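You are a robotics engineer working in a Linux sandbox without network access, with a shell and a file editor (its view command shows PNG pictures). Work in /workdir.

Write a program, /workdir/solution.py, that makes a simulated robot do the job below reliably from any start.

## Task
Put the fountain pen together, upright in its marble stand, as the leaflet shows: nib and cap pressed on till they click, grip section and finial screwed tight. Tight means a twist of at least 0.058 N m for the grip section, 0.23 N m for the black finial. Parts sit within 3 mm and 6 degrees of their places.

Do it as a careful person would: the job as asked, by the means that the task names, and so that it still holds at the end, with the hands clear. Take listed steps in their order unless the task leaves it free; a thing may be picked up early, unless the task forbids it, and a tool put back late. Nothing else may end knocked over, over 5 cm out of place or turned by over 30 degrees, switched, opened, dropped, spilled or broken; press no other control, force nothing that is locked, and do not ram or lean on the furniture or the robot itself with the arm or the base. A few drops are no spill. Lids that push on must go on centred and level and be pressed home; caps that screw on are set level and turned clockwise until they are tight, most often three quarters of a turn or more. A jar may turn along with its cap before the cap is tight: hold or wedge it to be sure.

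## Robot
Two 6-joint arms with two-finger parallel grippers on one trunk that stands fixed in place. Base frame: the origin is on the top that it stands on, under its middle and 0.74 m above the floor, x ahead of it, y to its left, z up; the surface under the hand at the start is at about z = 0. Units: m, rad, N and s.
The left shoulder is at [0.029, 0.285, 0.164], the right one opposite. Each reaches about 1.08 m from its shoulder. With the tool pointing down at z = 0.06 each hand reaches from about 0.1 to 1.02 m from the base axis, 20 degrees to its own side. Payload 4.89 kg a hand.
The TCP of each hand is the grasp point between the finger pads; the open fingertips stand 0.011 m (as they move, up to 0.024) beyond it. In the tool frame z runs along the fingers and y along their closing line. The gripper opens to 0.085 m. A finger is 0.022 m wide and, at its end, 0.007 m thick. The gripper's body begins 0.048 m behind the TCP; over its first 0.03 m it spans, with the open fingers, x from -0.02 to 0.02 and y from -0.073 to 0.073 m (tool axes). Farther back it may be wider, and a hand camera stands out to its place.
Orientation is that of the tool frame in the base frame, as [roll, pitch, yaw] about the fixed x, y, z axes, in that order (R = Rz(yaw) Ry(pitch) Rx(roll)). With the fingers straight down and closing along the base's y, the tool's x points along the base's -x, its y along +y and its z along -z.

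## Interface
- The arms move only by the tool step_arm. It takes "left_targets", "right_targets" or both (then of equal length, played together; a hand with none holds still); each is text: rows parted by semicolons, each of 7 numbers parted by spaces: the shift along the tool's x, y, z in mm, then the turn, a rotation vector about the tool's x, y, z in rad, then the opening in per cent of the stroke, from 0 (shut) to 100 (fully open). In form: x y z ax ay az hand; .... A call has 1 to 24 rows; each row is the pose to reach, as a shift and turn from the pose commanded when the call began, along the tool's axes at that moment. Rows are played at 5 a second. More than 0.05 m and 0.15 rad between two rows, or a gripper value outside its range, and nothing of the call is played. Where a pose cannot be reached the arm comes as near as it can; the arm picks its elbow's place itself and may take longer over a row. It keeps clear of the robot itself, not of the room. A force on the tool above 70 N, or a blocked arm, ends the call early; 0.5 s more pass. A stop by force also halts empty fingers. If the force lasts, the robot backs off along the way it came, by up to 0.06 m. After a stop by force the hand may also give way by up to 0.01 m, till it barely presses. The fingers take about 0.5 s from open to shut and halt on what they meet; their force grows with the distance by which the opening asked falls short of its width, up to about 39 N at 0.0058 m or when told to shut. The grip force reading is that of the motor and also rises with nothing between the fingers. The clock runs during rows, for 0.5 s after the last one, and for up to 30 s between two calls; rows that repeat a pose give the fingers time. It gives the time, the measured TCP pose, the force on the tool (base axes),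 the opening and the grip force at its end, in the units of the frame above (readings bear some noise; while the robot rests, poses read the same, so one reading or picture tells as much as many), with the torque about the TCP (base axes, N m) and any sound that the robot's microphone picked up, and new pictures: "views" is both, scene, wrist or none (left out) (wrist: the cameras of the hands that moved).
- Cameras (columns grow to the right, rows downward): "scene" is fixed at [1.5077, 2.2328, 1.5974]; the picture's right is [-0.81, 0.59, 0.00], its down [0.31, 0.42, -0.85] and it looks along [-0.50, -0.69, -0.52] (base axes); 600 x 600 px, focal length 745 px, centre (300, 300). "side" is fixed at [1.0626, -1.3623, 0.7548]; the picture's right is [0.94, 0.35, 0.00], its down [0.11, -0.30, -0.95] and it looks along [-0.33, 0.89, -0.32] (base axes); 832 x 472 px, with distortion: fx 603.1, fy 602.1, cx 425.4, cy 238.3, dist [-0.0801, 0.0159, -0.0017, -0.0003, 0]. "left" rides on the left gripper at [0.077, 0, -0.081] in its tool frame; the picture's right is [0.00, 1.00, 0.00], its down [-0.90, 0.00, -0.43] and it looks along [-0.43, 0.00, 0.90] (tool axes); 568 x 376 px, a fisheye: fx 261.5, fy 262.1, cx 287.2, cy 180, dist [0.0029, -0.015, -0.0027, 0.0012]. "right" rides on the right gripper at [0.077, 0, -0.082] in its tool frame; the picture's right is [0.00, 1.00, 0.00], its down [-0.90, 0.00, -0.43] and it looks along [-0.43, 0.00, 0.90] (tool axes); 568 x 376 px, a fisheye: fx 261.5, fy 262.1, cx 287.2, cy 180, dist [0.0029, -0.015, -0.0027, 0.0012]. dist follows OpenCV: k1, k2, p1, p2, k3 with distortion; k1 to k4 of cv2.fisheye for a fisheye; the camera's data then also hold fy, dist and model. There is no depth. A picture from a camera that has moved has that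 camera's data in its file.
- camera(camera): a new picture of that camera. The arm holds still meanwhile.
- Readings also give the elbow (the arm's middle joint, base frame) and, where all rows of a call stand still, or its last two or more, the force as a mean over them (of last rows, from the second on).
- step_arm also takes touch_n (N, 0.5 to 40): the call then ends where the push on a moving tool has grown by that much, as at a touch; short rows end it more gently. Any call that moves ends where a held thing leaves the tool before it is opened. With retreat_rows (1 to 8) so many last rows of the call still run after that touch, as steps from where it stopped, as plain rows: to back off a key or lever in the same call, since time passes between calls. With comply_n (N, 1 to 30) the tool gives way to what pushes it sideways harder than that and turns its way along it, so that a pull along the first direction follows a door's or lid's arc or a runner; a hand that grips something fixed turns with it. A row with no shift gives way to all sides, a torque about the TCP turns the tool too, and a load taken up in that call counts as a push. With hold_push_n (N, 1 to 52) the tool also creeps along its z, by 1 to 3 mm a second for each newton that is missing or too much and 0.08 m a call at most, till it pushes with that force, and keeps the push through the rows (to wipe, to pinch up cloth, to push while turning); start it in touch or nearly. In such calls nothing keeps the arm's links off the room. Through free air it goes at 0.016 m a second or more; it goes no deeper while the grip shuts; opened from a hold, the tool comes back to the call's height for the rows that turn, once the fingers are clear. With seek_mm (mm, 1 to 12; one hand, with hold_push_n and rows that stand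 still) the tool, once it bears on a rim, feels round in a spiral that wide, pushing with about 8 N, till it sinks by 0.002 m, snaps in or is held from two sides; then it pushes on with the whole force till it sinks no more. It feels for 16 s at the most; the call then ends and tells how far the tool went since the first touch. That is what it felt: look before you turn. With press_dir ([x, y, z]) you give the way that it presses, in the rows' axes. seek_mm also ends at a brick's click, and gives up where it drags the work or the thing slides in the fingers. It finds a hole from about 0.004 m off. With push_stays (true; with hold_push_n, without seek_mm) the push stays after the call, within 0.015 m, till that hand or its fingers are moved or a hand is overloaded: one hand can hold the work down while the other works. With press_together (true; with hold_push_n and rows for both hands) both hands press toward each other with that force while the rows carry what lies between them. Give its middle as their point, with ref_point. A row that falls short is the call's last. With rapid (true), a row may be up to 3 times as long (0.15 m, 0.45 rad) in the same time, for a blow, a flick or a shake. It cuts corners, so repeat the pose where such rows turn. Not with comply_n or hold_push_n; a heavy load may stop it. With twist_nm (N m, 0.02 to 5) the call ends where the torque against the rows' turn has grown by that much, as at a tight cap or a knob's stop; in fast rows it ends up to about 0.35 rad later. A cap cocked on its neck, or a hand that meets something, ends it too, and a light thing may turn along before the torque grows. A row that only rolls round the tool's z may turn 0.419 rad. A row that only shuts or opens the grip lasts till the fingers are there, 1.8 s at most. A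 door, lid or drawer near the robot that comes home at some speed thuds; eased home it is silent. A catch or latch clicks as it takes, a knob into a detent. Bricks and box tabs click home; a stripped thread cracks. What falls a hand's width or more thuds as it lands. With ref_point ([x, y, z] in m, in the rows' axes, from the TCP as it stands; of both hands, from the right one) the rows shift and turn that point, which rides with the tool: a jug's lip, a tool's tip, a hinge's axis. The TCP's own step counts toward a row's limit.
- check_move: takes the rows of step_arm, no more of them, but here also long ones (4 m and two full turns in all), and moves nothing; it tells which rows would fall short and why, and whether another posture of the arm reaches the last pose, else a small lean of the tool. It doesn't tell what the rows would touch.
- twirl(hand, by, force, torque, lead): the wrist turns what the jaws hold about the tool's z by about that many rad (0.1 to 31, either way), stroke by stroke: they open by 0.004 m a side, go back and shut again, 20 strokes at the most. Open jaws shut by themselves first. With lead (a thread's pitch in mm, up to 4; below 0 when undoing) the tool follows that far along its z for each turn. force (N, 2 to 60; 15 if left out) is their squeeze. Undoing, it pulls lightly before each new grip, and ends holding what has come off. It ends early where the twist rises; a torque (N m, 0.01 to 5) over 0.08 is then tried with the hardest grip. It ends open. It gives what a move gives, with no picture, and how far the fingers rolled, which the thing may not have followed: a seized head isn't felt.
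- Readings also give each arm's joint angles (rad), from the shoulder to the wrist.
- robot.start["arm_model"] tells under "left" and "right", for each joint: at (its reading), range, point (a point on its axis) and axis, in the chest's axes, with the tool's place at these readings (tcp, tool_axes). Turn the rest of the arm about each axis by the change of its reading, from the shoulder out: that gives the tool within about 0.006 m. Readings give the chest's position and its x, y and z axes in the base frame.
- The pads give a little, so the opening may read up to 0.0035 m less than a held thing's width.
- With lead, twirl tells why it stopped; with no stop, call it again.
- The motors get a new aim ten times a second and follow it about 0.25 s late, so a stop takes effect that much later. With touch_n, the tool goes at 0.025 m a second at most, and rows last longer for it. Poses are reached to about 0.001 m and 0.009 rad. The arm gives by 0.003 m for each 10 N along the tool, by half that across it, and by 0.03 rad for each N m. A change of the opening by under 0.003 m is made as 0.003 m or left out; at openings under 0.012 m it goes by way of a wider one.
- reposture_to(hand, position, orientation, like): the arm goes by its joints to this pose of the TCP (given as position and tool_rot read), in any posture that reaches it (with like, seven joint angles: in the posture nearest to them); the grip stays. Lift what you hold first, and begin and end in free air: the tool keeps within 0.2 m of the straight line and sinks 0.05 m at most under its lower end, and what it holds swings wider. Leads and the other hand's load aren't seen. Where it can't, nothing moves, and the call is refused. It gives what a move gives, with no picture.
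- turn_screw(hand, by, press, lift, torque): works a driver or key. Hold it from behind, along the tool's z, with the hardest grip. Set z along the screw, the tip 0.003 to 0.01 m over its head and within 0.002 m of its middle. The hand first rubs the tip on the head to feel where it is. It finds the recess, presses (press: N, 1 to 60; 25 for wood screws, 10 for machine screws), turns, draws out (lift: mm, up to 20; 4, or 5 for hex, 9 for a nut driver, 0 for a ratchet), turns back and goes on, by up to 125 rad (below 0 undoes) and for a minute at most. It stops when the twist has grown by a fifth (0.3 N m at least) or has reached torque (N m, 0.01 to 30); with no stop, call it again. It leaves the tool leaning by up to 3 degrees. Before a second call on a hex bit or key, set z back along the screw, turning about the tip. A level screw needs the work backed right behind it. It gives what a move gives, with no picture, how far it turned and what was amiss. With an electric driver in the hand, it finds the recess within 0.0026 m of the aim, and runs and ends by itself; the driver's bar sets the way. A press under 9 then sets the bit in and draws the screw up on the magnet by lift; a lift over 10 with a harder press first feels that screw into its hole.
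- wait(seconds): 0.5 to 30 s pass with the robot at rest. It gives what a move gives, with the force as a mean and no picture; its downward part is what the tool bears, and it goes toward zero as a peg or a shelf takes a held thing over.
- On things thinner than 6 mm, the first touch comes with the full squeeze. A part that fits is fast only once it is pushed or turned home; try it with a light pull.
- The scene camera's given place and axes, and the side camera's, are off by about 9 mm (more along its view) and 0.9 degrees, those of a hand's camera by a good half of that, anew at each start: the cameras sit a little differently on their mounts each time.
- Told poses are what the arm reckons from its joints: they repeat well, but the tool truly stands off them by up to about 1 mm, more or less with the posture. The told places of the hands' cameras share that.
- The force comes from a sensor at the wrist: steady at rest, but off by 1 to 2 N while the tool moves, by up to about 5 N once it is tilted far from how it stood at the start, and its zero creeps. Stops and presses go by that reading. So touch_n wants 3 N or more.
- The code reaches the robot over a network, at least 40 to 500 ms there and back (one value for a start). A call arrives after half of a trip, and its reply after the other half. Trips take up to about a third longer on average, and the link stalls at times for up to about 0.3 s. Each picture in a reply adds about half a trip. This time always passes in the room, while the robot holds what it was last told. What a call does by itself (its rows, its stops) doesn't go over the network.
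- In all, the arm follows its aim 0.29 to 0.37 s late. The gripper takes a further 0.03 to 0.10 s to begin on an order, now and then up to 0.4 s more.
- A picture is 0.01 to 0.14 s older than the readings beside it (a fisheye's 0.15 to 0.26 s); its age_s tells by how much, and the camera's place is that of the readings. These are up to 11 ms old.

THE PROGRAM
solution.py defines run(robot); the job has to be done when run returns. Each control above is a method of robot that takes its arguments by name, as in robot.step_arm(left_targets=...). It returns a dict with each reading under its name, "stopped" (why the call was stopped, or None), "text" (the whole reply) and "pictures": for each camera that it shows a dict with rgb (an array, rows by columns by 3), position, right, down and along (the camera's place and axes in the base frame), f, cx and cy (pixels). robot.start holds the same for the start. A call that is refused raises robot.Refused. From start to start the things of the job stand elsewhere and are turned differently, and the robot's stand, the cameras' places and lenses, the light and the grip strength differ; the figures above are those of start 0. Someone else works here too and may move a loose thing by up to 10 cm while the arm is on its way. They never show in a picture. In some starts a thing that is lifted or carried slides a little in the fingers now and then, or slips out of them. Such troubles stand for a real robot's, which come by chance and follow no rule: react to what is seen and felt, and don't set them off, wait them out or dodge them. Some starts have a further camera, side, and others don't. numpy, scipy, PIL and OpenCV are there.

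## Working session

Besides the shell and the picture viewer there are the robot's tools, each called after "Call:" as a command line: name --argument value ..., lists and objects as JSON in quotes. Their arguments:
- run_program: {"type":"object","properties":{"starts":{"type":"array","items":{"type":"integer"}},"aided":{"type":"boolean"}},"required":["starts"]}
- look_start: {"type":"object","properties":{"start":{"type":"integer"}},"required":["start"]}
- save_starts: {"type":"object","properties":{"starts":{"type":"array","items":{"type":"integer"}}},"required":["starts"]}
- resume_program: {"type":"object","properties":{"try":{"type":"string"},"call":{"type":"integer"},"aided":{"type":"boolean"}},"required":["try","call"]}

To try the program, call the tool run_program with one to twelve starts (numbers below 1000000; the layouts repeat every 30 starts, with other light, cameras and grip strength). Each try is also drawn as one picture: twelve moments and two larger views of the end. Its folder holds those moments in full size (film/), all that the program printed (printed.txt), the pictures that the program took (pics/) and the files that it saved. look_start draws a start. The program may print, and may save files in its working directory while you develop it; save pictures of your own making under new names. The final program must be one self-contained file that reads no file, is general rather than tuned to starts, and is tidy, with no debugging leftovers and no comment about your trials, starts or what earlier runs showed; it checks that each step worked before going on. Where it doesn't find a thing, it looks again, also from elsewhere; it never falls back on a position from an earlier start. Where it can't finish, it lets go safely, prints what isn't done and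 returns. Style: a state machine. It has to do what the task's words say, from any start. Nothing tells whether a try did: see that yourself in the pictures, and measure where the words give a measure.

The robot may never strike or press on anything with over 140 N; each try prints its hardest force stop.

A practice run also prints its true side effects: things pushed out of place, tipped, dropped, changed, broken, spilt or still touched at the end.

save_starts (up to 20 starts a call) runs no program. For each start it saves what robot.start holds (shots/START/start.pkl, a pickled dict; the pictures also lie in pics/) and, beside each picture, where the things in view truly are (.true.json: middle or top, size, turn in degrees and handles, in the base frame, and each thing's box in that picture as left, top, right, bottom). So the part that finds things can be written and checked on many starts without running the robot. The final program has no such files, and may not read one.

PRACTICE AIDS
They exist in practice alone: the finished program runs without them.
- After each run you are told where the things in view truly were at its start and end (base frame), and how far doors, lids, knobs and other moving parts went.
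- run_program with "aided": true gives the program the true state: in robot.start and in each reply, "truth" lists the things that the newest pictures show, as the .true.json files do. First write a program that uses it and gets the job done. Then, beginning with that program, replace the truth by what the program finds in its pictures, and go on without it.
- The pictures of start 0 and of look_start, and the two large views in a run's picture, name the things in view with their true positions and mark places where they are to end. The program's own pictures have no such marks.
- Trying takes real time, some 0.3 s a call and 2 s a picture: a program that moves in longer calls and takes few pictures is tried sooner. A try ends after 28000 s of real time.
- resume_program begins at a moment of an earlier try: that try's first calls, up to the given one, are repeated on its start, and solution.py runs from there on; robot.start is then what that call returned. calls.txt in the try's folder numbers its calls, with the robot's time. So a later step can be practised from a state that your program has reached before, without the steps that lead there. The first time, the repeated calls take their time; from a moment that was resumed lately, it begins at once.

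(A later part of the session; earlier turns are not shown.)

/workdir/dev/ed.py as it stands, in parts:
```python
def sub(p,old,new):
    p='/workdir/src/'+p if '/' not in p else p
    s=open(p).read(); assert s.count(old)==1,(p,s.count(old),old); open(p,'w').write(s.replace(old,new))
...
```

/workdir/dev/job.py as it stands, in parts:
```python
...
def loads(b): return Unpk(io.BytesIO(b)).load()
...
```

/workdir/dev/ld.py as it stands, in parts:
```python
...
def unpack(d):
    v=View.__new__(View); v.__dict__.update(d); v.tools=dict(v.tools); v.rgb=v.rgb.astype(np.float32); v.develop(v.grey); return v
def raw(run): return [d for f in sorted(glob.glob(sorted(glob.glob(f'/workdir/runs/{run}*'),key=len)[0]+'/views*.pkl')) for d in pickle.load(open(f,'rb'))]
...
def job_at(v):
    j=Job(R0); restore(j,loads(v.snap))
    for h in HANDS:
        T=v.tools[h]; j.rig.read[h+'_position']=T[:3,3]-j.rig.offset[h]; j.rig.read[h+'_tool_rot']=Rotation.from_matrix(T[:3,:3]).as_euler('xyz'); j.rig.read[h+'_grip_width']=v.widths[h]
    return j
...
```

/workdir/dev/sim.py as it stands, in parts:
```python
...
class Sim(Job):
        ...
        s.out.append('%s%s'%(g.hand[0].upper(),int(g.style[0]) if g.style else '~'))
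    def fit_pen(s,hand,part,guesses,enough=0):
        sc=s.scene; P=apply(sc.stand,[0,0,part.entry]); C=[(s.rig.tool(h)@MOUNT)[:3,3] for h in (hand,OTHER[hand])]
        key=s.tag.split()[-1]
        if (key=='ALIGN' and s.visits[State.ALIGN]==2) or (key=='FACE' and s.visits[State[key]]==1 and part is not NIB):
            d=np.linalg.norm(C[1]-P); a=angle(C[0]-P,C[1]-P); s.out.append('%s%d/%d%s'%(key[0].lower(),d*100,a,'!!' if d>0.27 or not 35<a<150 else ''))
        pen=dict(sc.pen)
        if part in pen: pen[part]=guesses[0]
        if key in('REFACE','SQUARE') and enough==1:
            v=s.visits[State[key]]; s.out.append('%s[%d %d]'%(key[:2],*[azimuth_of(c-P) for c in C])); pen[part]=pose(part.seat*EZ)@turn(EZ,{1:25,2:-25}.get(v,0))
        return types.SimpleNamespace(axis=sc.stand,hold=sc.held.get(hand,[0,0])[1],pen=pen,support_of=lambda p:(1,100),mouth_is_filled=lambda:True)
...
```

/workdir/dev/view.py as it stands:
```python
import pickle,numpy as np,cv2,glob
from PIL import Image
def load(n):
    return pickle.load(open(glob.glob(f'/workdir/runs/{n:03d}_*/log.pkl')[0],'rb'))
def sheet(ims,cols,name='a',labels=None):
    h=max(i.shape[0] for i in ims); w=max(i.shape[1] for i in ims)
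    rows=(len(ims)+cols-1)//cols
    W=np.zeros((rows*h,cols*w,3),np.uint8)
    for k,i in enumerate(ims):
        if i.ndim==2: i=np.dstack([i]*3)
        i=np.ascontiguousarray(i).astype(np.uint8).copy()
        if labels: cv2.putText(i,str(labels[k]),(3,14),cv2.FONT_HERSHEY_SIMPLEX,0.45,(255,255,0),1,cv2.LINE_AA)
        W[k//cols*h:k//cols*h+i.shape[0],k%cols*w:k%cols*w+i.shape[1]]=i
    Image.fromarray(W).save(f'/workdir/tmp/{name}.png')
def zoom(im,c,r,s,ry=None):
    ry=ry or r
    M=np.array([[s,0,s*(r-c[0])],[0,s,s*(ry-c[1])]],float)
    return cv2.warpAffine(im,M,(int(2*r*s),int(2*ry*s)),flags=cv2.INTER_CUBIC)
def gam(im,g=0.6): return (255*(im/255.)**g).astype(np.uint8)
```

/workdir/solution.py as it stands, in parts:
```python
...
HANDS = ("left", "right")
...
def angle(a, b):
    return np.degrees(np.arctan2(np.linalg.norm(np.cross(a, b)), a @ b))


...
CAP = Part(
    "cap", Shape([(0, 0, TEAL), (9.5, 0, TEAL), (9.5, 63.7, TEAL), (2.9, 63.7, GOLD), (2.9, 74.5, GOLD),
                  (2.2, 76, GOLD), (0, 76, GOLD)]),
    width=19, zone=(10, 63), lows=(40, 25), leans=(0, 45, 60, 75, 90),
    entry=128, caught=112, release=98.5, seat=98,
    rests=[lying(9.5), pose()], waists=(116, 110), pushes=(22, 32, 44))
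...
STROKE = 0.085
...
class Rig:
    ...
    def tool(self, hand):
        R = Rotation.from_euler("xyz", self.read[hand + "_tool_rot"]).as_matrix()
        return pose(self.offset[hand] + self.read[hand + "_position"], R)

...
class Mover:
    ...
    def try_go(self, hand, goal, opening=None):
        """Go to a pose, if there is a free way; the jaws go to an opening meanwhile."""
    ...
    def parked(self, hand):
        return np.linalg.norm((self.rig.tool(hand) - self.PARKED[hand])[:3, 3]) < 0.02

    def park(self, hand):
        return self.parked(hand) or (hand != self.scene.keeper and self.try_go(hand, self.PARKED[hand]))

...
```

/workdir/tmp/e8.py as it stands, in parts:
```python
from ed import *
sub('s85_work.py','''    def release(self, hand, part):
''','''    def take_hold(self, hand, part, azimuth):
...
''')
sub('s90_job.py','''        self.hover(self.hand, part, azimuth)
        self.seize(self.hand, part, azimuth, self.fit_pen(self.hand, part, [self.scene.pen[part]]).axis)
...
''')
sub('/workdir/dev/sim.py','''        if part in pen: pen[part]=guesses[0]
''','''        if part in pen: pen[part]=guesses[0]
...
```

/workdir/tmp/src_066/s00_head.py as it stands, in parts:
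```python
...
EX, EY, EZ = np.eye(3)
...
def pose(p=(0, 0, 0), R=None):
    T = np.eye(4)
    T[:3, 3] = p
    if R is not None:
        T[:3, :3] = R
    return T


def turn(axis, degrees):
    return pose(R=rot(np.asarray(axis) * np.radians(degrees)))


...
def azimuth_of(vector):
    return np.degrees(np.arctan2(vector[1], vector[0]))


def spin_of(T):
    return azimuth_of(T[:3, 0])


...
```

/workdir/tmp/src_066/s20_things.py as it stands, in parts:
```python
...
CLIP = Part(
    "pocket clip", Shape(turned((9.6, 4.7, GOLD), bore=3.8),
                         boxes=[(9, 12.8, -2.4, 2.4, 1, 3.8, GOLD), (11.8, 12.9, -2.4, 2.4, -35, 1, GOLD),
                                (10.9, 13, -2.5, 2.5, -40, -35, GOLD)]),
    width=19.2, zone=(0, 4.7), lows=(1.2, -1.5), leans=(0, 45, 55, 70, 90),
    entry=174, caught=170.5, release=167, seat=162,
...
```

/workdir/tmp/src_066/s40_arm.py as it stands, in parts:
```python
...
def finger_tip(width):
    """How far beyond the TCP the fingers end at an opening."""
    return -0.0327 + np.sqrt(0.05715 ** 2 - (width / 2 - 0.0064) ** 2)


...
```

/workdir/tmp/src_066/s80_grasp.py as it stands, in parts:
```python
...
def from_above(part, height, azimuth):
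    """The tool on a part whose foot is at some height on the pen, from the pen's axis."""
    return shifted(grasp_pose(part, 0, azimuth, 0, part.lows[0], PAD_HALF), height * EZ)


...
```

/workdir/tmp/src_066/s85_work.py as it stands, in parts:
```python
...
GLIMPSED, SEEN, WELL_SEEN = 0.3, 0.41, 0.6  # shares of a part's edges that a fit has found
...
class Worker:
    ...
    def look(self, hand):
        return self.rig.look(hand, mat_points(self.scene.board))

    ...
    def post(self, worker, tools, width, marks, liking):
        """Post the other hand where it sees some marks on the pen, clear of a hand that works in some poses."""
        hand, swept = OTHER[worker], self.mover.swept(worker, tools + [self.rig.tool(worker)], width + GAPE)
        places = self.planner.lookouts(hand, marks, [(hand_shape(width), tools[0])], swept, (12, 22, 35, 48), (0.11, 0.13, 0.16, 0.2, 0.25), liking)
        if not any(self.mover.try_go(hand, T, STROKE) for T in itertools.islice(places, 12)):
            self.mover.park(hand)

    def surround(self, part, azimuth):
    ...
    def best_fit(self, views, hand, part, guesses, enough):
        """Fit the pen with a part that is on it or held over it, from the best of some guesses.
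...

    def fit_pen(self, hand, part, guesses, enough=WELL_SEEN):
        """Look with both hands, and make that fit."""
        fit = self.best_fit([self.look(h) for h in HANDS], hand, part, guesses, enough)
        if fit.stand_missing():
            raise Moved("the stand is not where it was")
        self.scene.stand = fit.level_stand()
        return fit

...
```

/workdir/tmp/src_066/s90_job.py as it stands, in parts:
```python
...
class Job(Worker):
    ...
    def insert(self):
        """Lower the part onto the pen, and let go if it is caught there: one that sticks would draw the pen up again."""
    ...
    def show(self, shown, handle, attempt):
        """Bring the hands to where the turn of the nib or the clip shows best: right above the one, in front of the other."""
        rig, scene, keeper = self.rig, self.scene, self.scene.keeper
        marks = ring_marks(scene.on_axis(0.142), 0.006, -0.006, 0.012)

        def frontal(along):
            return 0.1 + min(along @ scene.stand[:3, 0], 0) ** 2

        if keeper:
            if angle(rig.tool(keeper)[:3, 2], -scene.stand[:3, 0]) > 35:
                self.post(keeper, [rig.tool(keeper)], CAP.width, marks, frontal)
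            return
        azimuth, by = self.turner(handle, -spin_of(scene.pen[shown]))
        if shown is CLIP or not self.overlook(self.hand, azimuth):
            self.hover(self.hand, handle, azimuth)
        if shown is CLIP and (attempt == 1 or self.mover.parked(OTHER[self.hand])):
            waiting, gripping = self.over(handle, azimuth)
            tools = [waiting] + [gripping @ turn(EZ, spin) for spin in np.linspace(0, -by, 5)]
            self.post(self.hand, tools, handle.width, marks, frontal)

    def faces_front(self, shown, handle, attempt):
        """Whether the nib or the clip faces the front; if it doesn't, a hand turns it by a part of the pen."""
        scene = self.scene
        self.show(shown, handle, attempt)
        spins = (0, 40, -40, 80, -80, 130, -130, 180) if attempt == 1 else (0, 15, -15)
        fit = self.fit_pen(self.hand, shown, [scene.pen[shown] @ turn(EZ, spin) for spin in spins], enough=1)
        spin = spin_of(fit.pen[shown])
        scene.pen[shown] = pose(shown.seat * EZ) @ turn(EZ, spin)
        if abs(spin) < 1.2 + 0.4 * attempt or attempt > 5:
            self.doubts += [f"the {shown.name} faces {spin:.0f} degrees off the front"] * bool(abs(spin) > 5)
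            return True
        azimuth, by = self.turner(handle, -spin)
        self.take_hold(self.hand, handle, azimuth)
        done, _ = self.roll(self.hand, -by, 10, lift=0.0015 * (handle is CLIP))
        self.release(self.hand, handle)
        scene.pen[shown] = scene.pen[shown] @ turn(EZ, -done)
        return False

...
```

View /workdir/tmp/o.png

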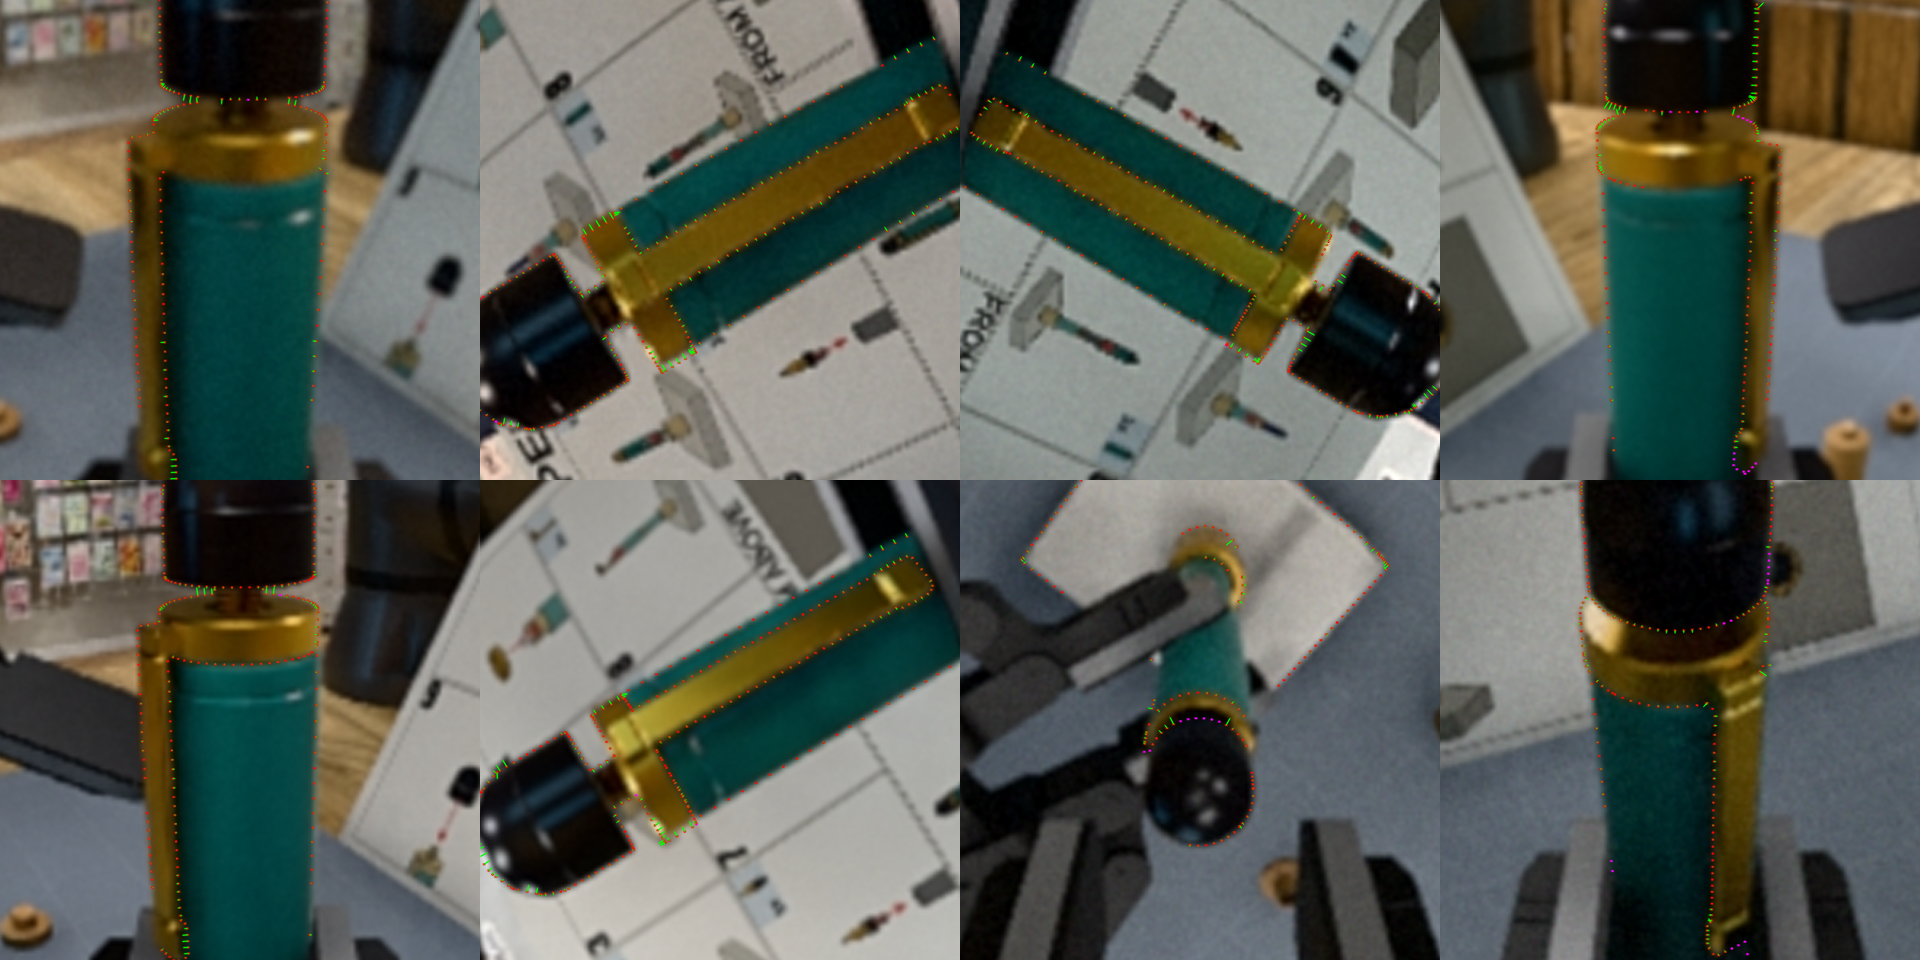

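```bash
cd /workdir/dev; sed -n '444,457p' ../runs/066_start141/calls.txt | tr '\n' ';'; echo; cat > ../tmp/q8.py <<'E'
import sys; sys.path.insert(0,'/workdir/dev')
from ld import *
for d in raw('066_start141'):
    if 405<d['n']<460: print(d['n'],d['tag'],d['hand'],(d['tools']['right'][:3,3]*1e3).round(1),round(azimuth_of(d['tools']['right'][:3,0])),round(d['widths']['right']*1e3,1),[(t['name'][-4:],t['foot_top_z'],t['yaw'],t['centre'][:2]) for t in d['truth'] if t['name'] in('pocket clip','teal pen cap')])
print(from_above(CLIP,0.162,0)[2,3],finger_tip(0.0192),finger_tip(0.0056),finger_tip(0.028),[t for t in d['truth'] if 'clip' in t['name']])
E
python ../tmp/q8.py; grep -n "def finger_tip" -A6 ../src/s40_arm.py; grep -h "#352" ../runs/066_start141/log.txt; grep -h "^  #" ../runs/066*/log.txt | sed 's/#[0-9]* //; s/row [0-9]*//' | cut -c1-64 | sed 's/F\[.*//' | sort | uniq -c | sort -rn | head
```

```text
444 1007.6 s camera;445 1012.9 s step_arm;446 1013.1 s camera;447 1013.6 s camera;448 1016.0 s step_arm;449 1017.0 s step_arm;450 1019.1 s step_arm;451 1020.6 s step_arm;452 1022.3 s step_arm;453 1023.8 s step_arm;454 1025.3 s step_arm;455 1027.0 s step_arm;456 1027.2 s camera;457 1027.7 s camera;
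408 clip VERIFY left [423.1 -57.7 209.1] -120 28.8 [('clip', [0.131, 0.176], 100.0, [0.457, 0.001]), (' cap', [0.107, 0.183], 116.0, [0.455, 0.0])]
409 clip VERIFY right [423.1 -57.7 209.1] -120 28.8 [('clip', [0.131, 0.176], 100.0, [0.457, 0.001]), (' cap', [0.107, 0.183], 116.0, [0.455, 0.0])]
415 clip FACE left [455.   -1.1 223. ] -151 28.8 [('clip', [0.131, 0.176], 100.0, [0.457, 0.001]), (' cap', [0.107, 0.183], 116.0, [0.455, 0.0])]
416 clip FACE right [455.   -1.1 223. ] -151 28.8 [('clip', [0.131, 0.176], 100.0, [0.457, 0.001]), (' cap', [0.107, 0.183], 116.0, [0.455, 0.0])]
420 clip FACE left [455.5  -0.4 222. ] -150 28.8 [('clip', [0.131, 0.176], 100.0, [0.457, 0.001]), (' cap', [0.107, 0.183], 116.0, [0.455, 0.0])]
421 clip FACE right [455.5  -0.4 222. ] -150 28.8 [('clip', [0.131, 0.176], 100.0, [0.457, 0.001]), (' cap', [0.107, 0.183], 116.0, [0.455, 0.0])]
436 clip VERIFY left [453.2   0.9 218. ] -30 84.8 [('clip', [0.131, 0.176], 102.0, [0.456, 0.0]), (' cap', [0.107, 0.183], 119.0, [0.455, 0.0])]
437 clip VERIFY right [453.2   0.9 218. ] -30 84.8 [('clip', [0.131, 0.176], 102.0, [0.456, 0.0]), (' cap', [0.107, 0.183], 119.0, [0.455, 0.0])]
443 clip FACE left [454.8  -1.1 222.6] -149 28.1 [('clip', [0.131, 0.176], 102.0, [0.456, 0.0]), (' cap', [0.107, 0.183], 119.0, [0.455, 0.0])]
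444 clip FACE right [454.8  -1.1 222.6] -149 28.1 [('clip', [0.131, 0.176], 102.0, [0.456, 0.0]), (' cap', [0.107, 0.183], 119.0, [0.455, 0.0])]
446 clip FACE left [455.6  -0.5 222.7] -149 28.1 [('clip', [0.131, 0.176], 102.0, [0.456, 0.0]), (' cap', [0.107, 0.183], 119.0, [0.455, 0.0])]
447 clip FACE right [455.6  -0.5 222.7] -149 28.1 [('clip', [0.131, 0.176], 102.0, [0.456, 0.0]), (' cap', [0.107, 0.183], 119.0, [0.455, 0.0])]
456 clip FACE left [455.3  -1.2 222.8] -150 28.1 [('clip', [0.131, 0.176], 90.0, [0.456, 0.0]), (' cap', [0.107, 0.183], 119.0, [0.455, 0.0])]
457 clip FACE right [455.3  -1.2 222.8] -150 28.1 [('clip', [0.131, 0.176], 90.0, [0.456, 0.0]), (' cap', [0.107, 0.183], 119.0, [0.455, 0.0])]
0.18756034086824228 0.024360340868242278 0.02433650147054954 0.023942409023628222 [{'name': 'pocket clip', 'centre': [0.456, 0.0, 0.154], 'size': [0.02, 0.023, 0.045], 'yaw': 90.0, 'tilt': 0, 'foot_top_z': [0.131, 0.176]}]
73:def finger_tip(width):
74-    """How far beyond the TCP the fingers end at an opening."""
75-    return -0.0327 + np.sqrt(0.05715 ** 2 - (width / 2 - 0.0064) ** 2)
76-
77-
78-def hand_balls(width):
79-    """Balls that cover a gripper at an opening, in the tool's frame; its pads are bare points."""
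  #352 stopped in row 16 (right hand): the force on the tool change  F[0.3, -0.1, 0.1] T[-0.01, 0.04, 0.02] w0.0
     24    snap 
     18   stopped in  (right hand): the torque grew by the amount  
     13   stopped in  (left hand): the torque grew by the amount   
     11   stopped in  (left hand): the torque grew by the amount  
      6   stopped in  (right hand): the torque grew by the amoun  
      4   stopped in  (right hand): the force on the tool change  
      1   stopped in  (right hand): the force on the tool changed  
```

```bash
cd /workdir/dev; cat > ../tmp/q9.py <<'E'
"""collect clip-spin test cases"""
import sys; sys.path.insert(0,'/workdir/dev')
from ld import *
C=[]
for f in sorted(glob.glob('/workdir/runs/06[46]_*')+glob.glob('/workdir/runs/056_*')):
    run=f.split('/')[-1]; R=[d for d in raw(run) if d['tag'] in('nial SCREW','nial REFACE','nial SQUARE','clip FACE')]
    for a,b in zip(R[::2],R[1::2]):
        t=[t for d in (a,b) for t in d['truth'] or [] if t['name']=='pocket clip']
        if not t or a['tag']!=b['tag']: continue
        st=loads(b['snap'])['scene']['stand']; az=[azimuth_of(d['T'][:3,3]-st[:3,3]) for d in(a,b)]
        if min(np.abs(az))<35 and abs((t[0]['yaw']+90)%360-180)<20: C.append((run,a['tag'],a,b,(t[0]['yaw']+90)%360-180,az))
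pickle.dump(C,open('/workdir/tmp/clipcases.pkl','wb')); print(len(C),collections.Counter(c[1] for c in C))
E
python ../tmp/q9.py
```

```text
224 Counter({'nial SQUARE': 75, 'nial SCREW': 54, 'nial REFACE': 49, 'clip FACE': 46})
```

```bash
cd /workdir/dev; cat > ../tmp/q10.py <<'E'
import sys; sys.path.insert(0,'/workdir/dev')
from ld import *
C=pickle.load(open('/workdir/tmp/clipcases.pkl','rb')); k=int(sys.argv[1]); out=[]
for run,tag,a,b,true,az in C[k::2]:
    V=[unpack(a),unpack(b)]; j=job_at(V[1]); front=V[int(np.argmin(np.abs(az)))]; G=[pose(CLIP.seat*EZ)@turn(EZ,s) for s in(0,15,-15)]
    r=[]
    for W in (V,[front]):
        f=j.best_fit(W,j.hand,CLIP,G,1); r+=[spin_of(f.axis@f.pen[CLIP])-true,*(f.pen[CLIP][:2,3]*1e3)]
    out.append((run,tag,min(az,key=abs),max(az,key=abs),true,*r))
pickle.dump(out,open(f'/workdir/tmp/r{k}.pkl','wb'))
E
cat > ../tmp/q11.py <<'E'
import pickle,numpy as np,collections
R=sum([pickle.load(open(f'/workdir/tmp/r{k}.pkl','rb')) for k in(0,1)],[]); G=collections.defaultdict(list)
for r in R: G[r[1],'side' if abs(r[3])<75 else 'top','near0' if abs(r[2])<8 else 'off'].append(r)
for k,v in sorted(G.items()):
    A=np.array([r[5:] for r in v]); s=np.sign([r[2] if abs(r[2])>8 else r[3] for r in v]); print(k,len(v),' | '.join('rms %.1f bias %+.1f max %.1f dx %+.2f'%(np.sqrt((A[:,i]**2).mean()),(A[:,i]*s).mean(),abs(A[:,i]).max(),A[:,i+1].mean()) for i in range(0,A.shape[1],3)))
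E
export OMP_NUM_THREADS=1; time (python ../tmp/q10.py 0 & python ../tmp/q10.py 1; wait); python ../tmp/q11.py
```

```text
Still running in the background as job /tmp/bash_jobs.1000/0d0faac3d449 (pid 21814).
```

```bash
cat /tmp/bash_jobs.1000/0d0faac3d449/stdout; tail -4 /tmp/bash_jobs.1000/0d0faac3d449/stderr
```

```text
('clip FACE', 'top', 'near0') 10 rms 0.6 bias -0.4 max 1.1 dx -0.34 | rms 0.8 bias -0.2 max 2.0 dx -0.16
('clip FACE', 'top', 'off') 36 rms 0.7 bias +0.1 max 2.3 dx -0.30 | rms 0.9 bias +0.5 max 2.5 dx -0.12
('nial REFACE', 'side', 'near0') 8 rms 2.7 bias +2.2 max 3.9 dx -0.49 | rms 0.7 bias +0.4 max 1.0 dx -0.04
('nial REFACE', 'side', 'off') 8 rms 1.8 bias -1.3 max 3.7 dx -0.35 | rms 0.4 bias -0.1 max 0.8 dx -0.11
('nial REFACE', 'top', 'near0') 13 rms 0.8 bias +0.2 max 1.7 dx -0.27 | rms 1.1 bias +0.2 max 2.5 dx -0.38
('nial REFACE', 'top', 'off') 20 rms 0.9 bias +0.6 max 2.4 dx -0.06 | rms 0.9 bias +0.6 max 2.1 dx -0.35
('nial SCREW', 'top', 'off') 54 rms 1.0 bias +0.8 max 2.3 dx +0.01 | rms 1.0 bias +0.9 max 2.7 dx -0.22
('nial SQUARE', 'top', 'near0') 39 rms 1.1 bias +0.1 max 3.0 dx -0.38 | rms 1.3 bias -0.2 max 3.2 dx -0.21
('nial SQUARE', 'top', 'off') 36 rms 0.7 bias +0.2 max 1.4 dx -0.23 | rms 0.8 bias +0.4 max 2.3 dx -0.16

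real	10m18.626s
user	20m18.825s
sys	0m3.059s
```

```bash
cd /workdir/dev; cat > ../tmp/e9.py <<'E'
from ed import *
sub('s85_work.py','''        """Post the other hand where it sees some marks on the pen, clear of a hand that works in some poses."""
''','''        """Post the other hand where it sees some marks on the pen, clear of a hand that works in some poses.

        Gives whether there is such a place; if not, that hand is parked."""
''')
sub('s85_work.py','''        if not any(self.mover.try_go(hand, T, STROKE) for T in itertools.islice(places, 12)):
            self.mover.park(hand)
''','''        posted = any(self.mover.try_go(hand, T, STROKE) for T in itertools.islice(places, 12))
        if not posted:
            self.mover.park(hand)
        return posted
''')
sub('s85_work.py','''    def fit_pen(self, hand, part, guesses, enough=WELL_SEEN):
        """Look with both hands, and make that fit."""
        fit = self.best_fit([self.look(h) for h in HANDS], hand, part, guesses, enough)
''','''    def fit_pen(self, hand, part, guesses, enough=WELL_SEEN, eyes=HANDS):
        """Look with the cameras of some hands, and make that fit."""
        fit = self.best_fit([self.look(eye) for eye in eyes], hand, part, guesses, enough)
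''')
sub('s90_job.py','''        """Bring the hands to where the turn of the nib or the clip shows best: right above the one, in front of the other."""
''','''        """Bring a camera to where the turn of the nib or the clip shows best: right above the one, in front of the other.

        Gives the hands to look with: a picture from the side makes the clip's turn seem other than it is."""
''')
sub('s90_job.py','''            if angle(rig.tool(keeper)[:3, 2], -scene.stand[:3, 0]) > 35:
                self.post(keeper, [rig.tool(keeper)], CAP.width, marks, frontal)
            return
''','''            aside = angle(rig.tool(keeper)[:3, 2], -scene.stand[:3, 0]) > 35
            return [self.hand] if aside and self.post(keeper, [rig.tool(keeper)], CAP.width, marks, frontal) else HANDS
''')
sub('s90_job.py','''            self.post(self.hand, tools, handle.width, marks, frontal)
''','''            self.post(self.hand, tools, handle.width, marks, frontal)
        return HANDS
''')
sub('s90_job.py','''        self.show(shown, handle, attempt)
''','''        eyes = self.show(shown, handle, attempt)
''')
sub('s90_job.py','''for spin in spins], enough=1)''','''for spin in spins], enough=1, eyes=eyes)''')
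sub('/workdir/dev/sim.py','guesses,enough=0):','guesses,enough=0,eyes=0):')
E
PYTHONPATH=. python ../tmp/e9.py; bash runsim.sh 0 "2 3 21" "13 24 29" | cut -c1-420; python mk.py final; python -m pyflakes ../solution.py 2>&1 | head; wc -l ../solution.py; awk 'length>135' ../solution.py | wc -l; sed -n 1,30p ../solution.py; diff ../tmp/solution_065.py ../solution.py | grep -c '^[<>]'
```

```text
2 |rrel R0 a16/78 |idge R0 a11/78 |band R0 a13/96 |tion L45 a11/101 H-126/78/73 |nib L45 a11/89 |cap L45 a11/88 |clip L45 a11/106 f10/125 f10/125 |nial L0 a11/63 UNREACH:nial STEADY [-0.07  0.43  1.79  1.99  0.3   0.62] H119/90/110 H-120/90/110 RE[-15 59] RE[-15 59] RE[-15 59] SQ[-149 15] SQ[-149 15] SQ[-149 15] rows 3655 28s
3 |rrel L0 a20/72 |idge R0 a11/75 |band R0 a11/101 |tion L90 a11/85 H-144/78/73 |nib L90 a11/95 |cap L45 a11/67 |clip L45 a20/107 f19/103 f52/47!! |nial L~ R0 a11/91 H-162/90/116 H-162/90/116 RE[-149 17] RE[-179 17] RE[-149 17] SQ[-150 0] SQ[-150 0] SQ[-150 0] rows 3711 49s
21 |rrel R0 a16/78 |idge R0 a11/78 |band R0 a13/96 |tion L90 a11/84 H-126/78/73 |nib R45 a13/50 |cap UNREACH:cap PICK [-0.22 -0.    2.8   2.8   0.79  1.57] L45 a11/88 |clip SHOVE L~ R70 a11/93 f10/125 f10/125 |nial L0 a11/92 H119/90/110 H-120/90/110 RE[-15 59] RE[-15 59] RE[-15 59] SQ[-149 15] SQ[-149 15] SQ[-149 15] rows 4123 76s
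13 |rrel L0 a16/78 |idge R0 a11/84 |band R0 a11/88 |tion R90 a11/94 H144/78/73 |nib L~ R90 a11/83 |cap R75 a11/79 |clip R70 a11/109 f19/101 f19/101 |nial R~ L0 a11/100 H156/82/116 H156/82/116 RE[160 -24] RE[149 -24] RE[179 -24] SQ[159 0] SQ[159 0] SQ[159 0] rows 4111 38s
24 |rrel R0 a16/78 |idge R0 a11/78 |band R0 a13/96 |tion R45 a11/101 H-126/78/73 |nib R45 a20/97 |cap L45 a11/84 |clip R45 a11/122 f10/114 |nial R0 a11/54 H-120/90/110 H119/90/110 RE[0 -60] RE[0 -60] RE[0 -60] SQ[150 -14] SQ[150 -14] SQ[150 -14] rows 3770 42s
29 |rrel L0 a16/78 |idge R0 a11/84 |band R0 a11/88 |tion R90 a11/94 H144/78/73 |nib SHOVE R90 a11/83 |cap R60 a11/92 |clip R45 a11/122 f19/104 |nial L0 a11/97 H156/82/116 H156/82/116 RE[160 -24] RE[149 -24] RE[179 -24] SQ[159 0] SQ[159 0] SQ[159 0] rows 3731 37s
python3.13: No module named pyflakes
2441 ../solution.py
3
"""Puts a fountain pen together, upright in its marble stand, with two arms and their hand cameras.

The order is the leaflet's: barrel, cartridge, band, grip section (screwed), nib (clicked), cap
(clicked), clip and finial (screwed).  Things are found by their colours, and placed exactly by
fitting their shapes to the edges in the pictures.  The state machine is the class Job, at the end.
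"""

import collections
import contextlib
import dataclasses
import enum
import functools
import itertools
import re

import cv2
import numpy as np
from scipy.spatial.transform import Rotation

MM = 0.001
EX, EY, EZ = np.eye(3)
HANDS = ("left", "right")
OTHER = {"left": "right", "right": "left"}
SIDE = {"left": 1, "right": -1}


# ---------------------------------------------------------------------------
# Poses, as 4 x 4 matrices
# ---------------------------------------------------------------------------

119
```

```bash
cd /workdir; cp solution.py tmp/solution_067.py; cp -r src tmp/src_067
```

```text
(no output)
```

Call:
run_program --starts '[192,193,194,195,196,197,198,199,200,201,202,203]'

```text
start 192: the program ran to its end; ended at 1360 s after 576 calls; force stops 0; side effects: none; picture: runs/067_start192/film.png
truly, at the start (base frame, m): pen barrel middle [0.545, -0.02, 0.053], turned 90.0 degrees; ink cartridge middle [0.545, -0.1, 0.05], turned 90.0 degrees; gold band middle [0.445, -0.02, 0.024], turned 90.0 degrees; pocket clip middle [0.393, 0.234, 0.018], turned 57.0 degrees; grip section middle [0.508, -0.077, 0.016], turned -53.0 degrees; gold nib middle [0.511, 0.369, 0.014], turned -78.0 degrees; teal pen cap middle [0.594, 0.016, 0.019], turned -80.0 degrees; black finial middle [0.585, 0.35, 0.018], turned 35.0 degrees; marble pen stand middle [0.455, 0.1, 0.035], turned 90.0 degrees; fountain pen board middle [0.465, 0.1, 0.03], turned 90.0 degrees; fountain pen leaflet middle [0.189, 0.1, 0.133], turned 90.0 degrees
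truly, at the end (base frame, m): pen barrel middle [0.455, 0.1, 0.075], turned -151.0 degrees; ink cartridge middle [0.454, 0.1, 0.084], turned -147.0 degrees; gold band middle [0.454, 0.1, 0.104], turned -150.0 degrees; pocket clip middle [0.457, 0.1, 0.154], turned 91.0 degrees; gold nib middle [0.455, 0.1, 0.146], turned 91.0 degrees; teal pen cap middle [0.455, 0.1, 0.145], turned 61.0 degrees; black finial middle [0.455, 0.1, 0.185], turned 20.0 degrees
The pen is put together.

start 193: the program ran to its end; ended at 1163 s after 570 calls; force stops 0; side effects: none; picture: runs/067_start193/film.png
truly, at the start (base frame, m): pen barrel middle [0.595, -0.02, 0.053], turned 90.0 degrees; ink cartridge middle [0.595, -0.1, 0.05], turned 90.0 degrees; gold band middle [0.495, -0.02, 0.024], turned 90.0 degrees; pocket clip middle [0.469, 0.304, 0.018], turned 21.0 degrees; grip section middle [0.604, 0.051, 0.016], turned 53.0 degrees; gold nib middle [0.685, 0.331, 0.014], turned -36.0 degrees; teal pen cap middle [0.454, 0.176, 0.019], turned 6.0 degrees; black finial middle [0.613, 0.214, 0.02], turned -78.0 degrees; marble pen stand middle [0.505, 0.1, 0.035], turned 90.0 degrees; fountain pen board middle [0.515, 0.1, 0.03], turned 90.0 degrees; fountain pen leaflet middle [0.239, 0.1, 0.133], turned 90.0 degrees
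truly, at the end (base frame, m): pen barrel middle [0.506, 0.099, 0.075], turned 134.0 degrees; ink cartridge middle [0.506, 0.099, 0.084], turned 142.0 degrees; gold band middle [0.506, 0.099, 0.104], turned 134.0 degrees; pocket clip middle [0.507, 0.099, 0.154], turned 90.0 degrees; grip section middle [0.506, 0.099, 0.121], turned -2.0 degrees; teal pen cap middle [0.506, 0.099, 0.145], turned -53.0 degrees; black finial middle [0.506, 0.099, 0.185], turned -72.0 degrees
The pen is put together.

start 194: the program ran to its end; ended at 1087 s after 591 calls; force stops 0; side effects: none; picture: runs/067_start194/film.png
truly, at the start (base frame, m): pen barrel middle [0.545, -0.12, 0.053], turned 90.0 degrees; ink cartridge middle [0.545, -0.2, 0.05], turned 90.0 degrees; gold band middle [0.445, -0.12, 0.024], turned 90.0 degrees; pocket clip middle [0.37, 0.251, 0.018], turned 113.0 degrees; grip section middle [0.497, 0.106, 0.016], turned -9.0 degrees; gold nib middle [0.482, 0.257, 0.014], turned -59.0 degrees; teal pen cap middle [0.555, -0.024, 0.019], turned 140.0 degrees; black finial middle [0.384, -0.04, 0.018], turned 125.0 degrees; marble pen stand middle [0.455, 0.0, 0.035], turned 90.0 degrees; fountain pen board middle [0.465, 0.0, 0.03], turned 90.0 degrees; fountain pen leaflet middle [0.189, 0.0, 0.133], turned 90.0 degrees
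truly, at the end (base frame, m): pen barrel middle [0.455, 0.0, 0.075], turned 92.0 degrees; ink cartridge middle [0.455, 0.0, 0.084], turned 84.0 degrees; gold band middle [0.455, -0.001, 0.104], turned 86.0 degrees; pocket clip middle [0.456, 0.0, 0.154], turned 91.0 degrees; grip section middle [0.455, 0.0, 0.121], turned -79.0 degrees; gold nib middle [0.455, 0.0, 0.146], turned 90.0 degrees; teal pen cap middle [0.455, 0.0, 0.145], turned 107.0 degrees; black finial middle [0.455, 0.0, 0.185], turned 125.0 degrees
The pen is put together.

start 195: the program ran to its end; ended at 1203 s after 596 calls; force stops 0; side effects: none; picture: runs/067_start195/film.png
truly, at the start (base frame, m): pen barrel middle [0.595, -0.02, 0.053], turned 90.0 degrees; ink cartridge middle [0.595, -0.1, 0.05], turned 90.0 degrees; gold band middle [0.495, -0.02, 0.024], turned 90.0 degrees; pocket clip middle [0.406, 0.312, 0.018], turned 20.0 degrees; grip section middle [0.677, 0.033, 0.016], turned -45.0 degrees; gold nib middle [0.611, 0.321, 0.014], turned 26.0 degrees; teal pen cap middle [0.447, 0.315, 0.019], turned -92.0 degrees; black finial middle [0.526, 0.365, 0.018], turned -134.0 degrees; marble pen stand middle [0.505, 0.1, 0.035], turned 90.0 degrees; fountain pen board middle [0.515, 0.1, 0.03], turned 90.0 degrees; fountain pen leaflet middle [0.239, 0.1, 0.133], turned 90.0 degrees
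truly, at the end (base frame, m): pen barrel middle [0.505, 0.1, 0.075], turned 145.0 degrees; ink cartridge middle [0.505, 0.101, 0.084], turned 129.0 degrees; pocket clip middle [0.507, 0.1, 0.154], turned 90.0 degrees; grip section middle [0.506, 0.1, 0.121], turned 140.0 degrees; teal pen cap middle [0.506, 0.1, 0.145], turned 118.0 degrees; black finial middle [0.506, 0.1, 0.185], turned -103.0 degrees
The pen is put together.

start 196: the program ran to its end; ended at 1167 s after 594 calls; force stops 0; side effects: none; picture: runs/067_start196/film.png
truly, at the start (base frame, m): pen barrel middle [0.545, -0.02, 0.053], turned 90.0 degrees; ink cartridge middle [0.545, -0.1, 0.05], turned 90.0 degrees; gold band middle [0.445, -0.02, 0.024], turned 90.0 degrees; pocket clip middle [0.566, 0.153, 0.018], turned -165.0 degrees; grip section middle [0.455, -0.194, 0.016], turned -32.0 degrees; gold nib middle [0.593, 0.339, 0.014], turned -9.0 degrees; teal pen cap middle [0.571, 0.099, 0.019], turned -56.0 degrees; black finial middle [0.457, 0.33, 0.018], turned -54.0 degrees; marble pen stand middle [0.455, 0.1, 0.035], turned 90.0 degrees; fountain pen board middle [0.465, 0.1, 0.03], turned 90.0 degrees
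truly, at the end (base frame, m): pen barrel middle [0.456, 0.1, 0.075], turned -165.0 degrees; ink cartridge middle [0.456, 0.1, 0.084], turned -153.0 degrees; gold band middle [0.456, 0.1, 0.104], turned -179.0 degrees; pocket clip middle [0.457, 0.1, 0.154], turned 90.0 degrees; grip section middle [0.456, 0.1, 0.121], turned 79.0 degrees; gold nib middle [0.456, 0.1, 0.146], turned 90.0 degrees; teal pen cap middle [0.456, 0.1, 0.145], turned -94.0 degrees; black finial middle [0.456, 0.1, 0.185], turned -46.0 degrees
The pen is put together.

start 197: the program ran to its end; ended at 1960 s after 774 calls; force stops 0; side effects: none; picture: runs/067_start197/film.png
truly, at the start (base frame, m): pen barrel middle [0.545, -0.22, 0.053], turned 90.0 degrees; ink cartridge middle [0.545, -0.3, 0.05], turned 90.0 degrees; gold band middle [0.445, -0.22, 0.024], turned 90.0 degrees; pocket clip middle [0.448, 0.147, 0.018], turned 150.0 degrees; grip section middle [0.352, -0.211, 0.016], turned -90.0 degrees; gold nib middle [0.392, -0.211, 0.014], turned 2.0 degrees; teal pen cap middle [0.566, 0.148, 0.019], turned -82.0 degrees; black finial middle [0.494, 0.086, 0.018], turned -30.0 degrees; fountain pen leaflet middle [0.189, -0.1, 0.133], turned 90.0 degrees; marble pen stand middle [0.455, -0.1, 0.035], turned 90.0 degrees; fountain pen board middle [0.465, -0.1, 0.03], turned 90.0 degrees
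truly, at the end (base frame, m): pen barrel middle [0.455, -0.101, 0.075], turned 146.0 degrees; ink cartridge middle [0.456, -0.101, 0.084], turned 63.0 degrees; gold band middle [0.456, -0.102, 0.104], turned 143.0 degrees; pocket clip middle [0.457, -0.101, 0.154], turned 92.0 degrees; grip section middle [0.455, -0.101, 0.121], turned 59.0 degrees; gold nib middle [0.455, -0.101, 0.146], turned 94.0 degrees; teal pen cap middle [0.455, -0.101, 0.145], turned -176.0 degrees; black finial middle [0.455, -0.101, 0.185], turned -39.0 degrees
The pen is put together.

start 198: the program ran to its end; ended at 1116 s after 534 calls; force stops 0; side effects: none; picture: runs/067_start198/film.png
truly, at the start (base frame, m): pen barrel middle [0.595, -0.12, 0.053], turned 90.0 degrees; ink cartridge middle [0.595, -0.2, 0.05], turned 90.0 degrees; gold band middle [0.495, -0.12, 0.024], turned 90.0 degrees; pocket clip middle [0.66, 0.21, 0.018], turned 123.0 degrees; grip section middle [0.434, 0.053, 0.016], turned 15.0 degrees; gold nib middle [0.678, 0.072, 0.014], turned 61.0 degrees; teal pen cap middle [0.423, 0.224, 0.019], turned 7.0 degrees; black finial middle [0.551, 0.27, 0.018], turned 0.0 degrees; marble pen stand middle [0.505, 0.0, 0.035], turned 90.0 degrees; fountain pen board middle [0.515, 0.0, 0.03], turned 90.0 degrees
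truly, at the end (base frame, m): pen barrel middle [0.505, 0.0, 0.075], turned 90.0 degrees; ink cartridge middle [0.505, -0.001, 0.084], turned 88.0 degrees; gold band middle [0.505, 0.0, 0.104], turned 90.0 degrees; pocket clip middle [0.507, 0.0, 0.154], turned 90.0 degrees; grip section middle [0.505, 0.0, 0.121], turned -76.0 degrees; gold nib middle [0.505, 0.0, 0.146], turned 87.0 degrees; teal pen cap middle [0.505, 0.0, 0.145], turned -164.0 degrees; black finial middle [0.505, 0.0, 0.185], turned 3.0 degrees
The pen is put together.

start 199: the program ran to its end; ended at 1230 s after 597 calls; force stops 0; side effects: none; picture: runs/067_start199/film.png
truly, at the start (base frame, m): pen barrel middle [0.545, -0.22, 0.053], turned 90.0 degrees; ink cartridge middle [0.545, -0.3, 0.05], turned 90.0 degrees; gold band middle [0.445, -0.22, 0.024], turned 90.0 degrees; pocket clip middle [0.383, -0.217, 0.018], turned -3.0 degrees; grip section middle [0.638, -0.281, 0.016], turned 86.0 degrees; gold nib middle [0.48, 0.193, 0.014], turned 82.0 degrees; teal pen cap middle [0.539, -0.091, 0.019], turned -68.0 degrees; black finial middle [0.373, 0.122, 0.018], turned 140.0 degrees; fountain pen leaflet middle [0.189, -0.1, 0.133], turned 90.0 degrees; marble pen stand middle [0.455, -0.1, 0.035], turned 90.0 degrees; fountain pen board middle [0.465, -0.1, 0.03], turned 90.0 degrees
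truly, at the end (base frame, m): pen barrel middle [0.456, -0.1, 0.075], turned 94.0 degrees; ink cartridge middle [0.456, -0.1, 0.084], turned 95.0 degrees; gold band middle [0.456, -0.1, 0.104], turned 79.0 degrees; pocket clip middle [0.457, -0.1, 0.154], turned 90.0 degrees; grip section middle [0.456, -0.1, 0.121], turned 33.0 degrees; gold nib middle [0.456, -0.1, 0.146], turned 91.0 degrees; teal pen cap middle [0.456, -0.1, 0.145], turned 74.0 degrees; black finial middle [0.456, -0.1, 0.185], turned 136.0 degrees
The pen is put together.

start 200: the program ran to its end; ended at 1304 s after 592 calls; force stops 0; side effects: none; picture: runs/067_start200/film.png
truly, at the start (base frame, m): pen barrel middle [0.545, -0.22, 0.053], turned 90.0 degrees; ink cartridge middle [0.545, -0.3, 0.05], turned 90.0 degrees; gold band middle [0.445, -0.22, 0.024], turned 90.0 degrees; pocket clip middle [0.601, 0.1, 0.018], turned 27.0 degrees; grip section middle [0.635, -0.265, 0.016], turned 16.0 degrees; gold nib middle [0.566, 0.135, 0.014], turned 28.0 degrees; teal pen cap middle [0.399, -0.187, 0.019], turned 36.0 degrees; black finial middle [0.573, -0.092, 0.018], turned -99.0 degrees; fountain pen leaflet middle [0.189, -0.1, 0.133], turned 90.0 degrees; marble pen stand middle [0.455, -0.1, 0.035], turned 90.0 degrees; fountain pen board middle [0.465, -0.1, 0.03], turned 90.0 degrees
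truly, at the end (base frame, m): pen barrel middle [0.455, -0.099, 0.075], turned 138.0 degrees; ink cartridge middle [0.456, -0.099, 0.084], turned 144.0 degrees; gold band middle [0.455, -0.099, 0.104], turned 140.0 degrees; pocket clip middle [0.457, -0.1, 0.154], turned 90.0 degrees; grip section middle [0.455, -0.099, 0.121], turned 69.0 degrees; teal pen cap middle [0.455, -0.099, 0.145], turned 95.0 degrees; black finial middle [0.455, -0.099, 0.185], turned -107.0 degrees
The pen is put together.

start 201: the program ran to its end; ended at 1425 s after 657 calls; force stops 0; side effects: none; picture: runs/067_start201/film.png
truly, at the start (base frame, m): pen barrel middle [0.545, -0.12, 0.053], turned 90.0 degrees; ink cartridge middle [0.545, -0.2, 0.05], turned 90.0 degrees; gold band middle [0.445, -0.12, 0.024], turned 90.0 degrees; pocket clip middle [0.391, 0.003, 0.018], turned 102.0 degrees; grip section middle [0.544, 0.062, 0.016], turned 87.0 degrees; gold nib middle [0.449, 0.259, 0.014], turned 47.0 degrees; teal pen cap middle [0.36, 0.142, 0.019], turned 13.0 degrees; black finial middle [0.624, 0.021, 0.018], turned 90.0 degrees; marble pen stand middle [0.455, 0.0, 0.035], turned 90.0 degrees; fountain pen board middle [0.465, 0.0, 0.03], turned 90.0 degrees; fountain pen leaflet middle [0.189, 0.0, 0.133], turned 90.0 degrees
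truly, at the end (base frame, m): pen barrel middle [0.456, 0.0, 0.075], turned 116.0 degrees; ink cartridge middle [0.456, -0.001, 0.084], turned 110.0 degrees; gold band middle [0.456, 0.0, 0.104], turned 116.0 degrees; pocket clip middle [0.458, -0.001, 0.154], turned 90.0 degrees; grip section middle [0.456, 0.0, 0.121], turned -156.0 degrees; gold nib middle [0.456, 0.0, 0.146], turned 90.0 degrees; teal pen cap middle [0.456, 0.0, 0.145], turned 114.0 degrees; black finial middle [0.456, 0.0, 0.185], turned 104.0 degrees
The pen is put together.

start 202: the program ran to its end; ended at 1174 s after 580 calls; force stops 0; side effects: none; picture: runs/067_start202/film.png
truly, at the start (base frame, m): pen barrel middle [0.545, -0.12, 0.053], turned 90.0 degrees; ink cartridge middle [0.545, -0.2, 0.05], turned 90.0 degrees; gold band middle [0.445, -0.12, 0.024], turned 90.0 degrees; pocket clip middle [0.378, -0.171, 0.018], turned -68.0 degrees; grip section middle [0.506, -0.118, 0.016], turned 70.0 degrees; gold nib middle [0.544, -0.162, 0.014], turned 2.0 degrees; teal pen cap middle [0.546, 0.092, 0.019], turned 82.0 degrees; black finial middle [0.58, 0.012, 0.018], turned 117.0 degrees; marble pen stand middle [0.455, 0.0, 0.035], turned 90.0 degrees; fountain pen board middle [0.465, 0.0, 0.03], turned 90.0 degrees; fountain pen leaflet middle [0.189, 0.0, 0.133], turned 90.0 degrees
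truly, at the end (base frame, m): pen barrel middle [0.455, -0.001, 0.075], turned 84.0 degrees; ink cartridge middle [0.455, -0.001, 0.084], turned 92.0 degrees; gold band middle [0.456, -0.001, 0.104], turned 84.0 degrees; pocket clip middle [0.456, -0.001, 0.154], turned 91.0 degrees; grip section middle [0.455, -0.001, 0.121], turned -92.0 degrees; gold nib middle [0.455, -0.001, 0.146], turned 92.0 degrees; teal pen cap middle [0.455, -0.001, 0.145], turned 46.0 degrees; black finial middle [0.455, -0.001, 0.185], turned 121.0 degrees
The pen is put together.

start 203: the program ran to its end; ended at 1496 s after 638 calls; force stops 0; side effects: none; picture: runs/067_start203/film.png
truly, at the start (base frame, m): pen barrel middle [0.545, -0.12, 0.053], turned 90.0 degrees; ink cartridge middle [0.545, -0.2, 0.05], turned 90.0 degrees; gold band middle [0.445, -0.12, 0.024], turned 90.0 degrees; pocket clip middle [0.592, -0.147, 0.018], turned 146.0 degrees; grip section middle [0.379, -0.129, 0.016], turned -27.0 degrees; gold nib middle [0.369, -0.067, 0.014], turned -6.0 degrees; teal pen cap middle [0.628, 0.092, 0.019], turned -139.0 degrees; black finial middle [0.608, 0.0, 0.018], turned -162.0 degrees; marble pen stand middle [0.455, 0.0, 0.035], turned 90.0 degrees; fountain pen board middle [0.465, 0.0, 0.03], turned 90.0 degrees; fountain pen leaflet middle [0.189, 0.0, 0.133], turned 90.0 degrees
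truly, at the end (base frame, m): pen barrel middle [0.456, 0.0, 0.075], turned 101.0 degrees; ink cartridge middle [0.456, -0.001, 0.084], turned 103.0 degrees; gold band middle [0.456, 0.0, 0.104], turned 101.0 degrees; pocket clip middle [0.458, 0.0, 0.154], turned 89.0 degrees; grip section middle [0.456, 0.0, 0.121], turned -152.0 degrees; teal pen cap middle [0.456, 0.0, 0.145], turned 79.0 degrees; black finial middle [0.456, 0.0, 0.185], turned -164.0 degrees
The pen is put together.
```

```bash
cd /workdir; python - <<'E'
from PIL import Image
print(Image.open('/workdir/runs/067_start197/film.png').size)
E
ls runs/067_start197/pics | grep png | sed 's/.png//; s/_left/L/; s/_right/R/' | tr '\n' ' '
```

```text
(1280, 1000)
000L 000R 000_scene 000_side 002L 005R 009L 011L 014L 016L 021R 023R 026R 028R 032R 036R 039R 050L 051R 055L 056R 067L 068R 075R 077R 084L 094L 095R 098L 099R 110R 114R 118R 121R 124R 127R 131R 134R 136R 140R 143R 145R 148R 150R 152R 157R 160R 164R 167R 171L 175R 180L 184R 188R 190R 192R 194R 198R 200R 204L 209R 211R 215L 218R 223L 227R 230L 234L 236L 240R 242R 246R 248R 250R 254R 258R 261R 265L 269L 272R 274R 277R 281R 283R 286R 289R 294L 303L 304R 308L 309R 318L 319R 322R 325R 329R 337L 338R 341L 342R 351L 352R 369L 370R 374R 376R 381L 389L 390R 393L 394R 404L 405R 412L 413R 418L 419R 441L 442R 472R 474R 479L 488L 489R 492L 493R 502L 503R 508L 509R 524L 525R 527L 528R 547L 548R 550L 552L 555L 564L 565R 568L 569R 579L 580R 583L 584R 602L 604L 607L 615L 616R 619L 620R 626L 627R 633L 634R 638L 639R 654L 655R 660L 663L 667R 675L 676R 679L 680R 689L 690R 704L 705R 710L 711R 721L 722R 741L 742R 744L 745R 755L 756R 758L 759R 771L 772R 774L 775R 793L 794R 821L 822R 824L 825R 834L 835R 
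```

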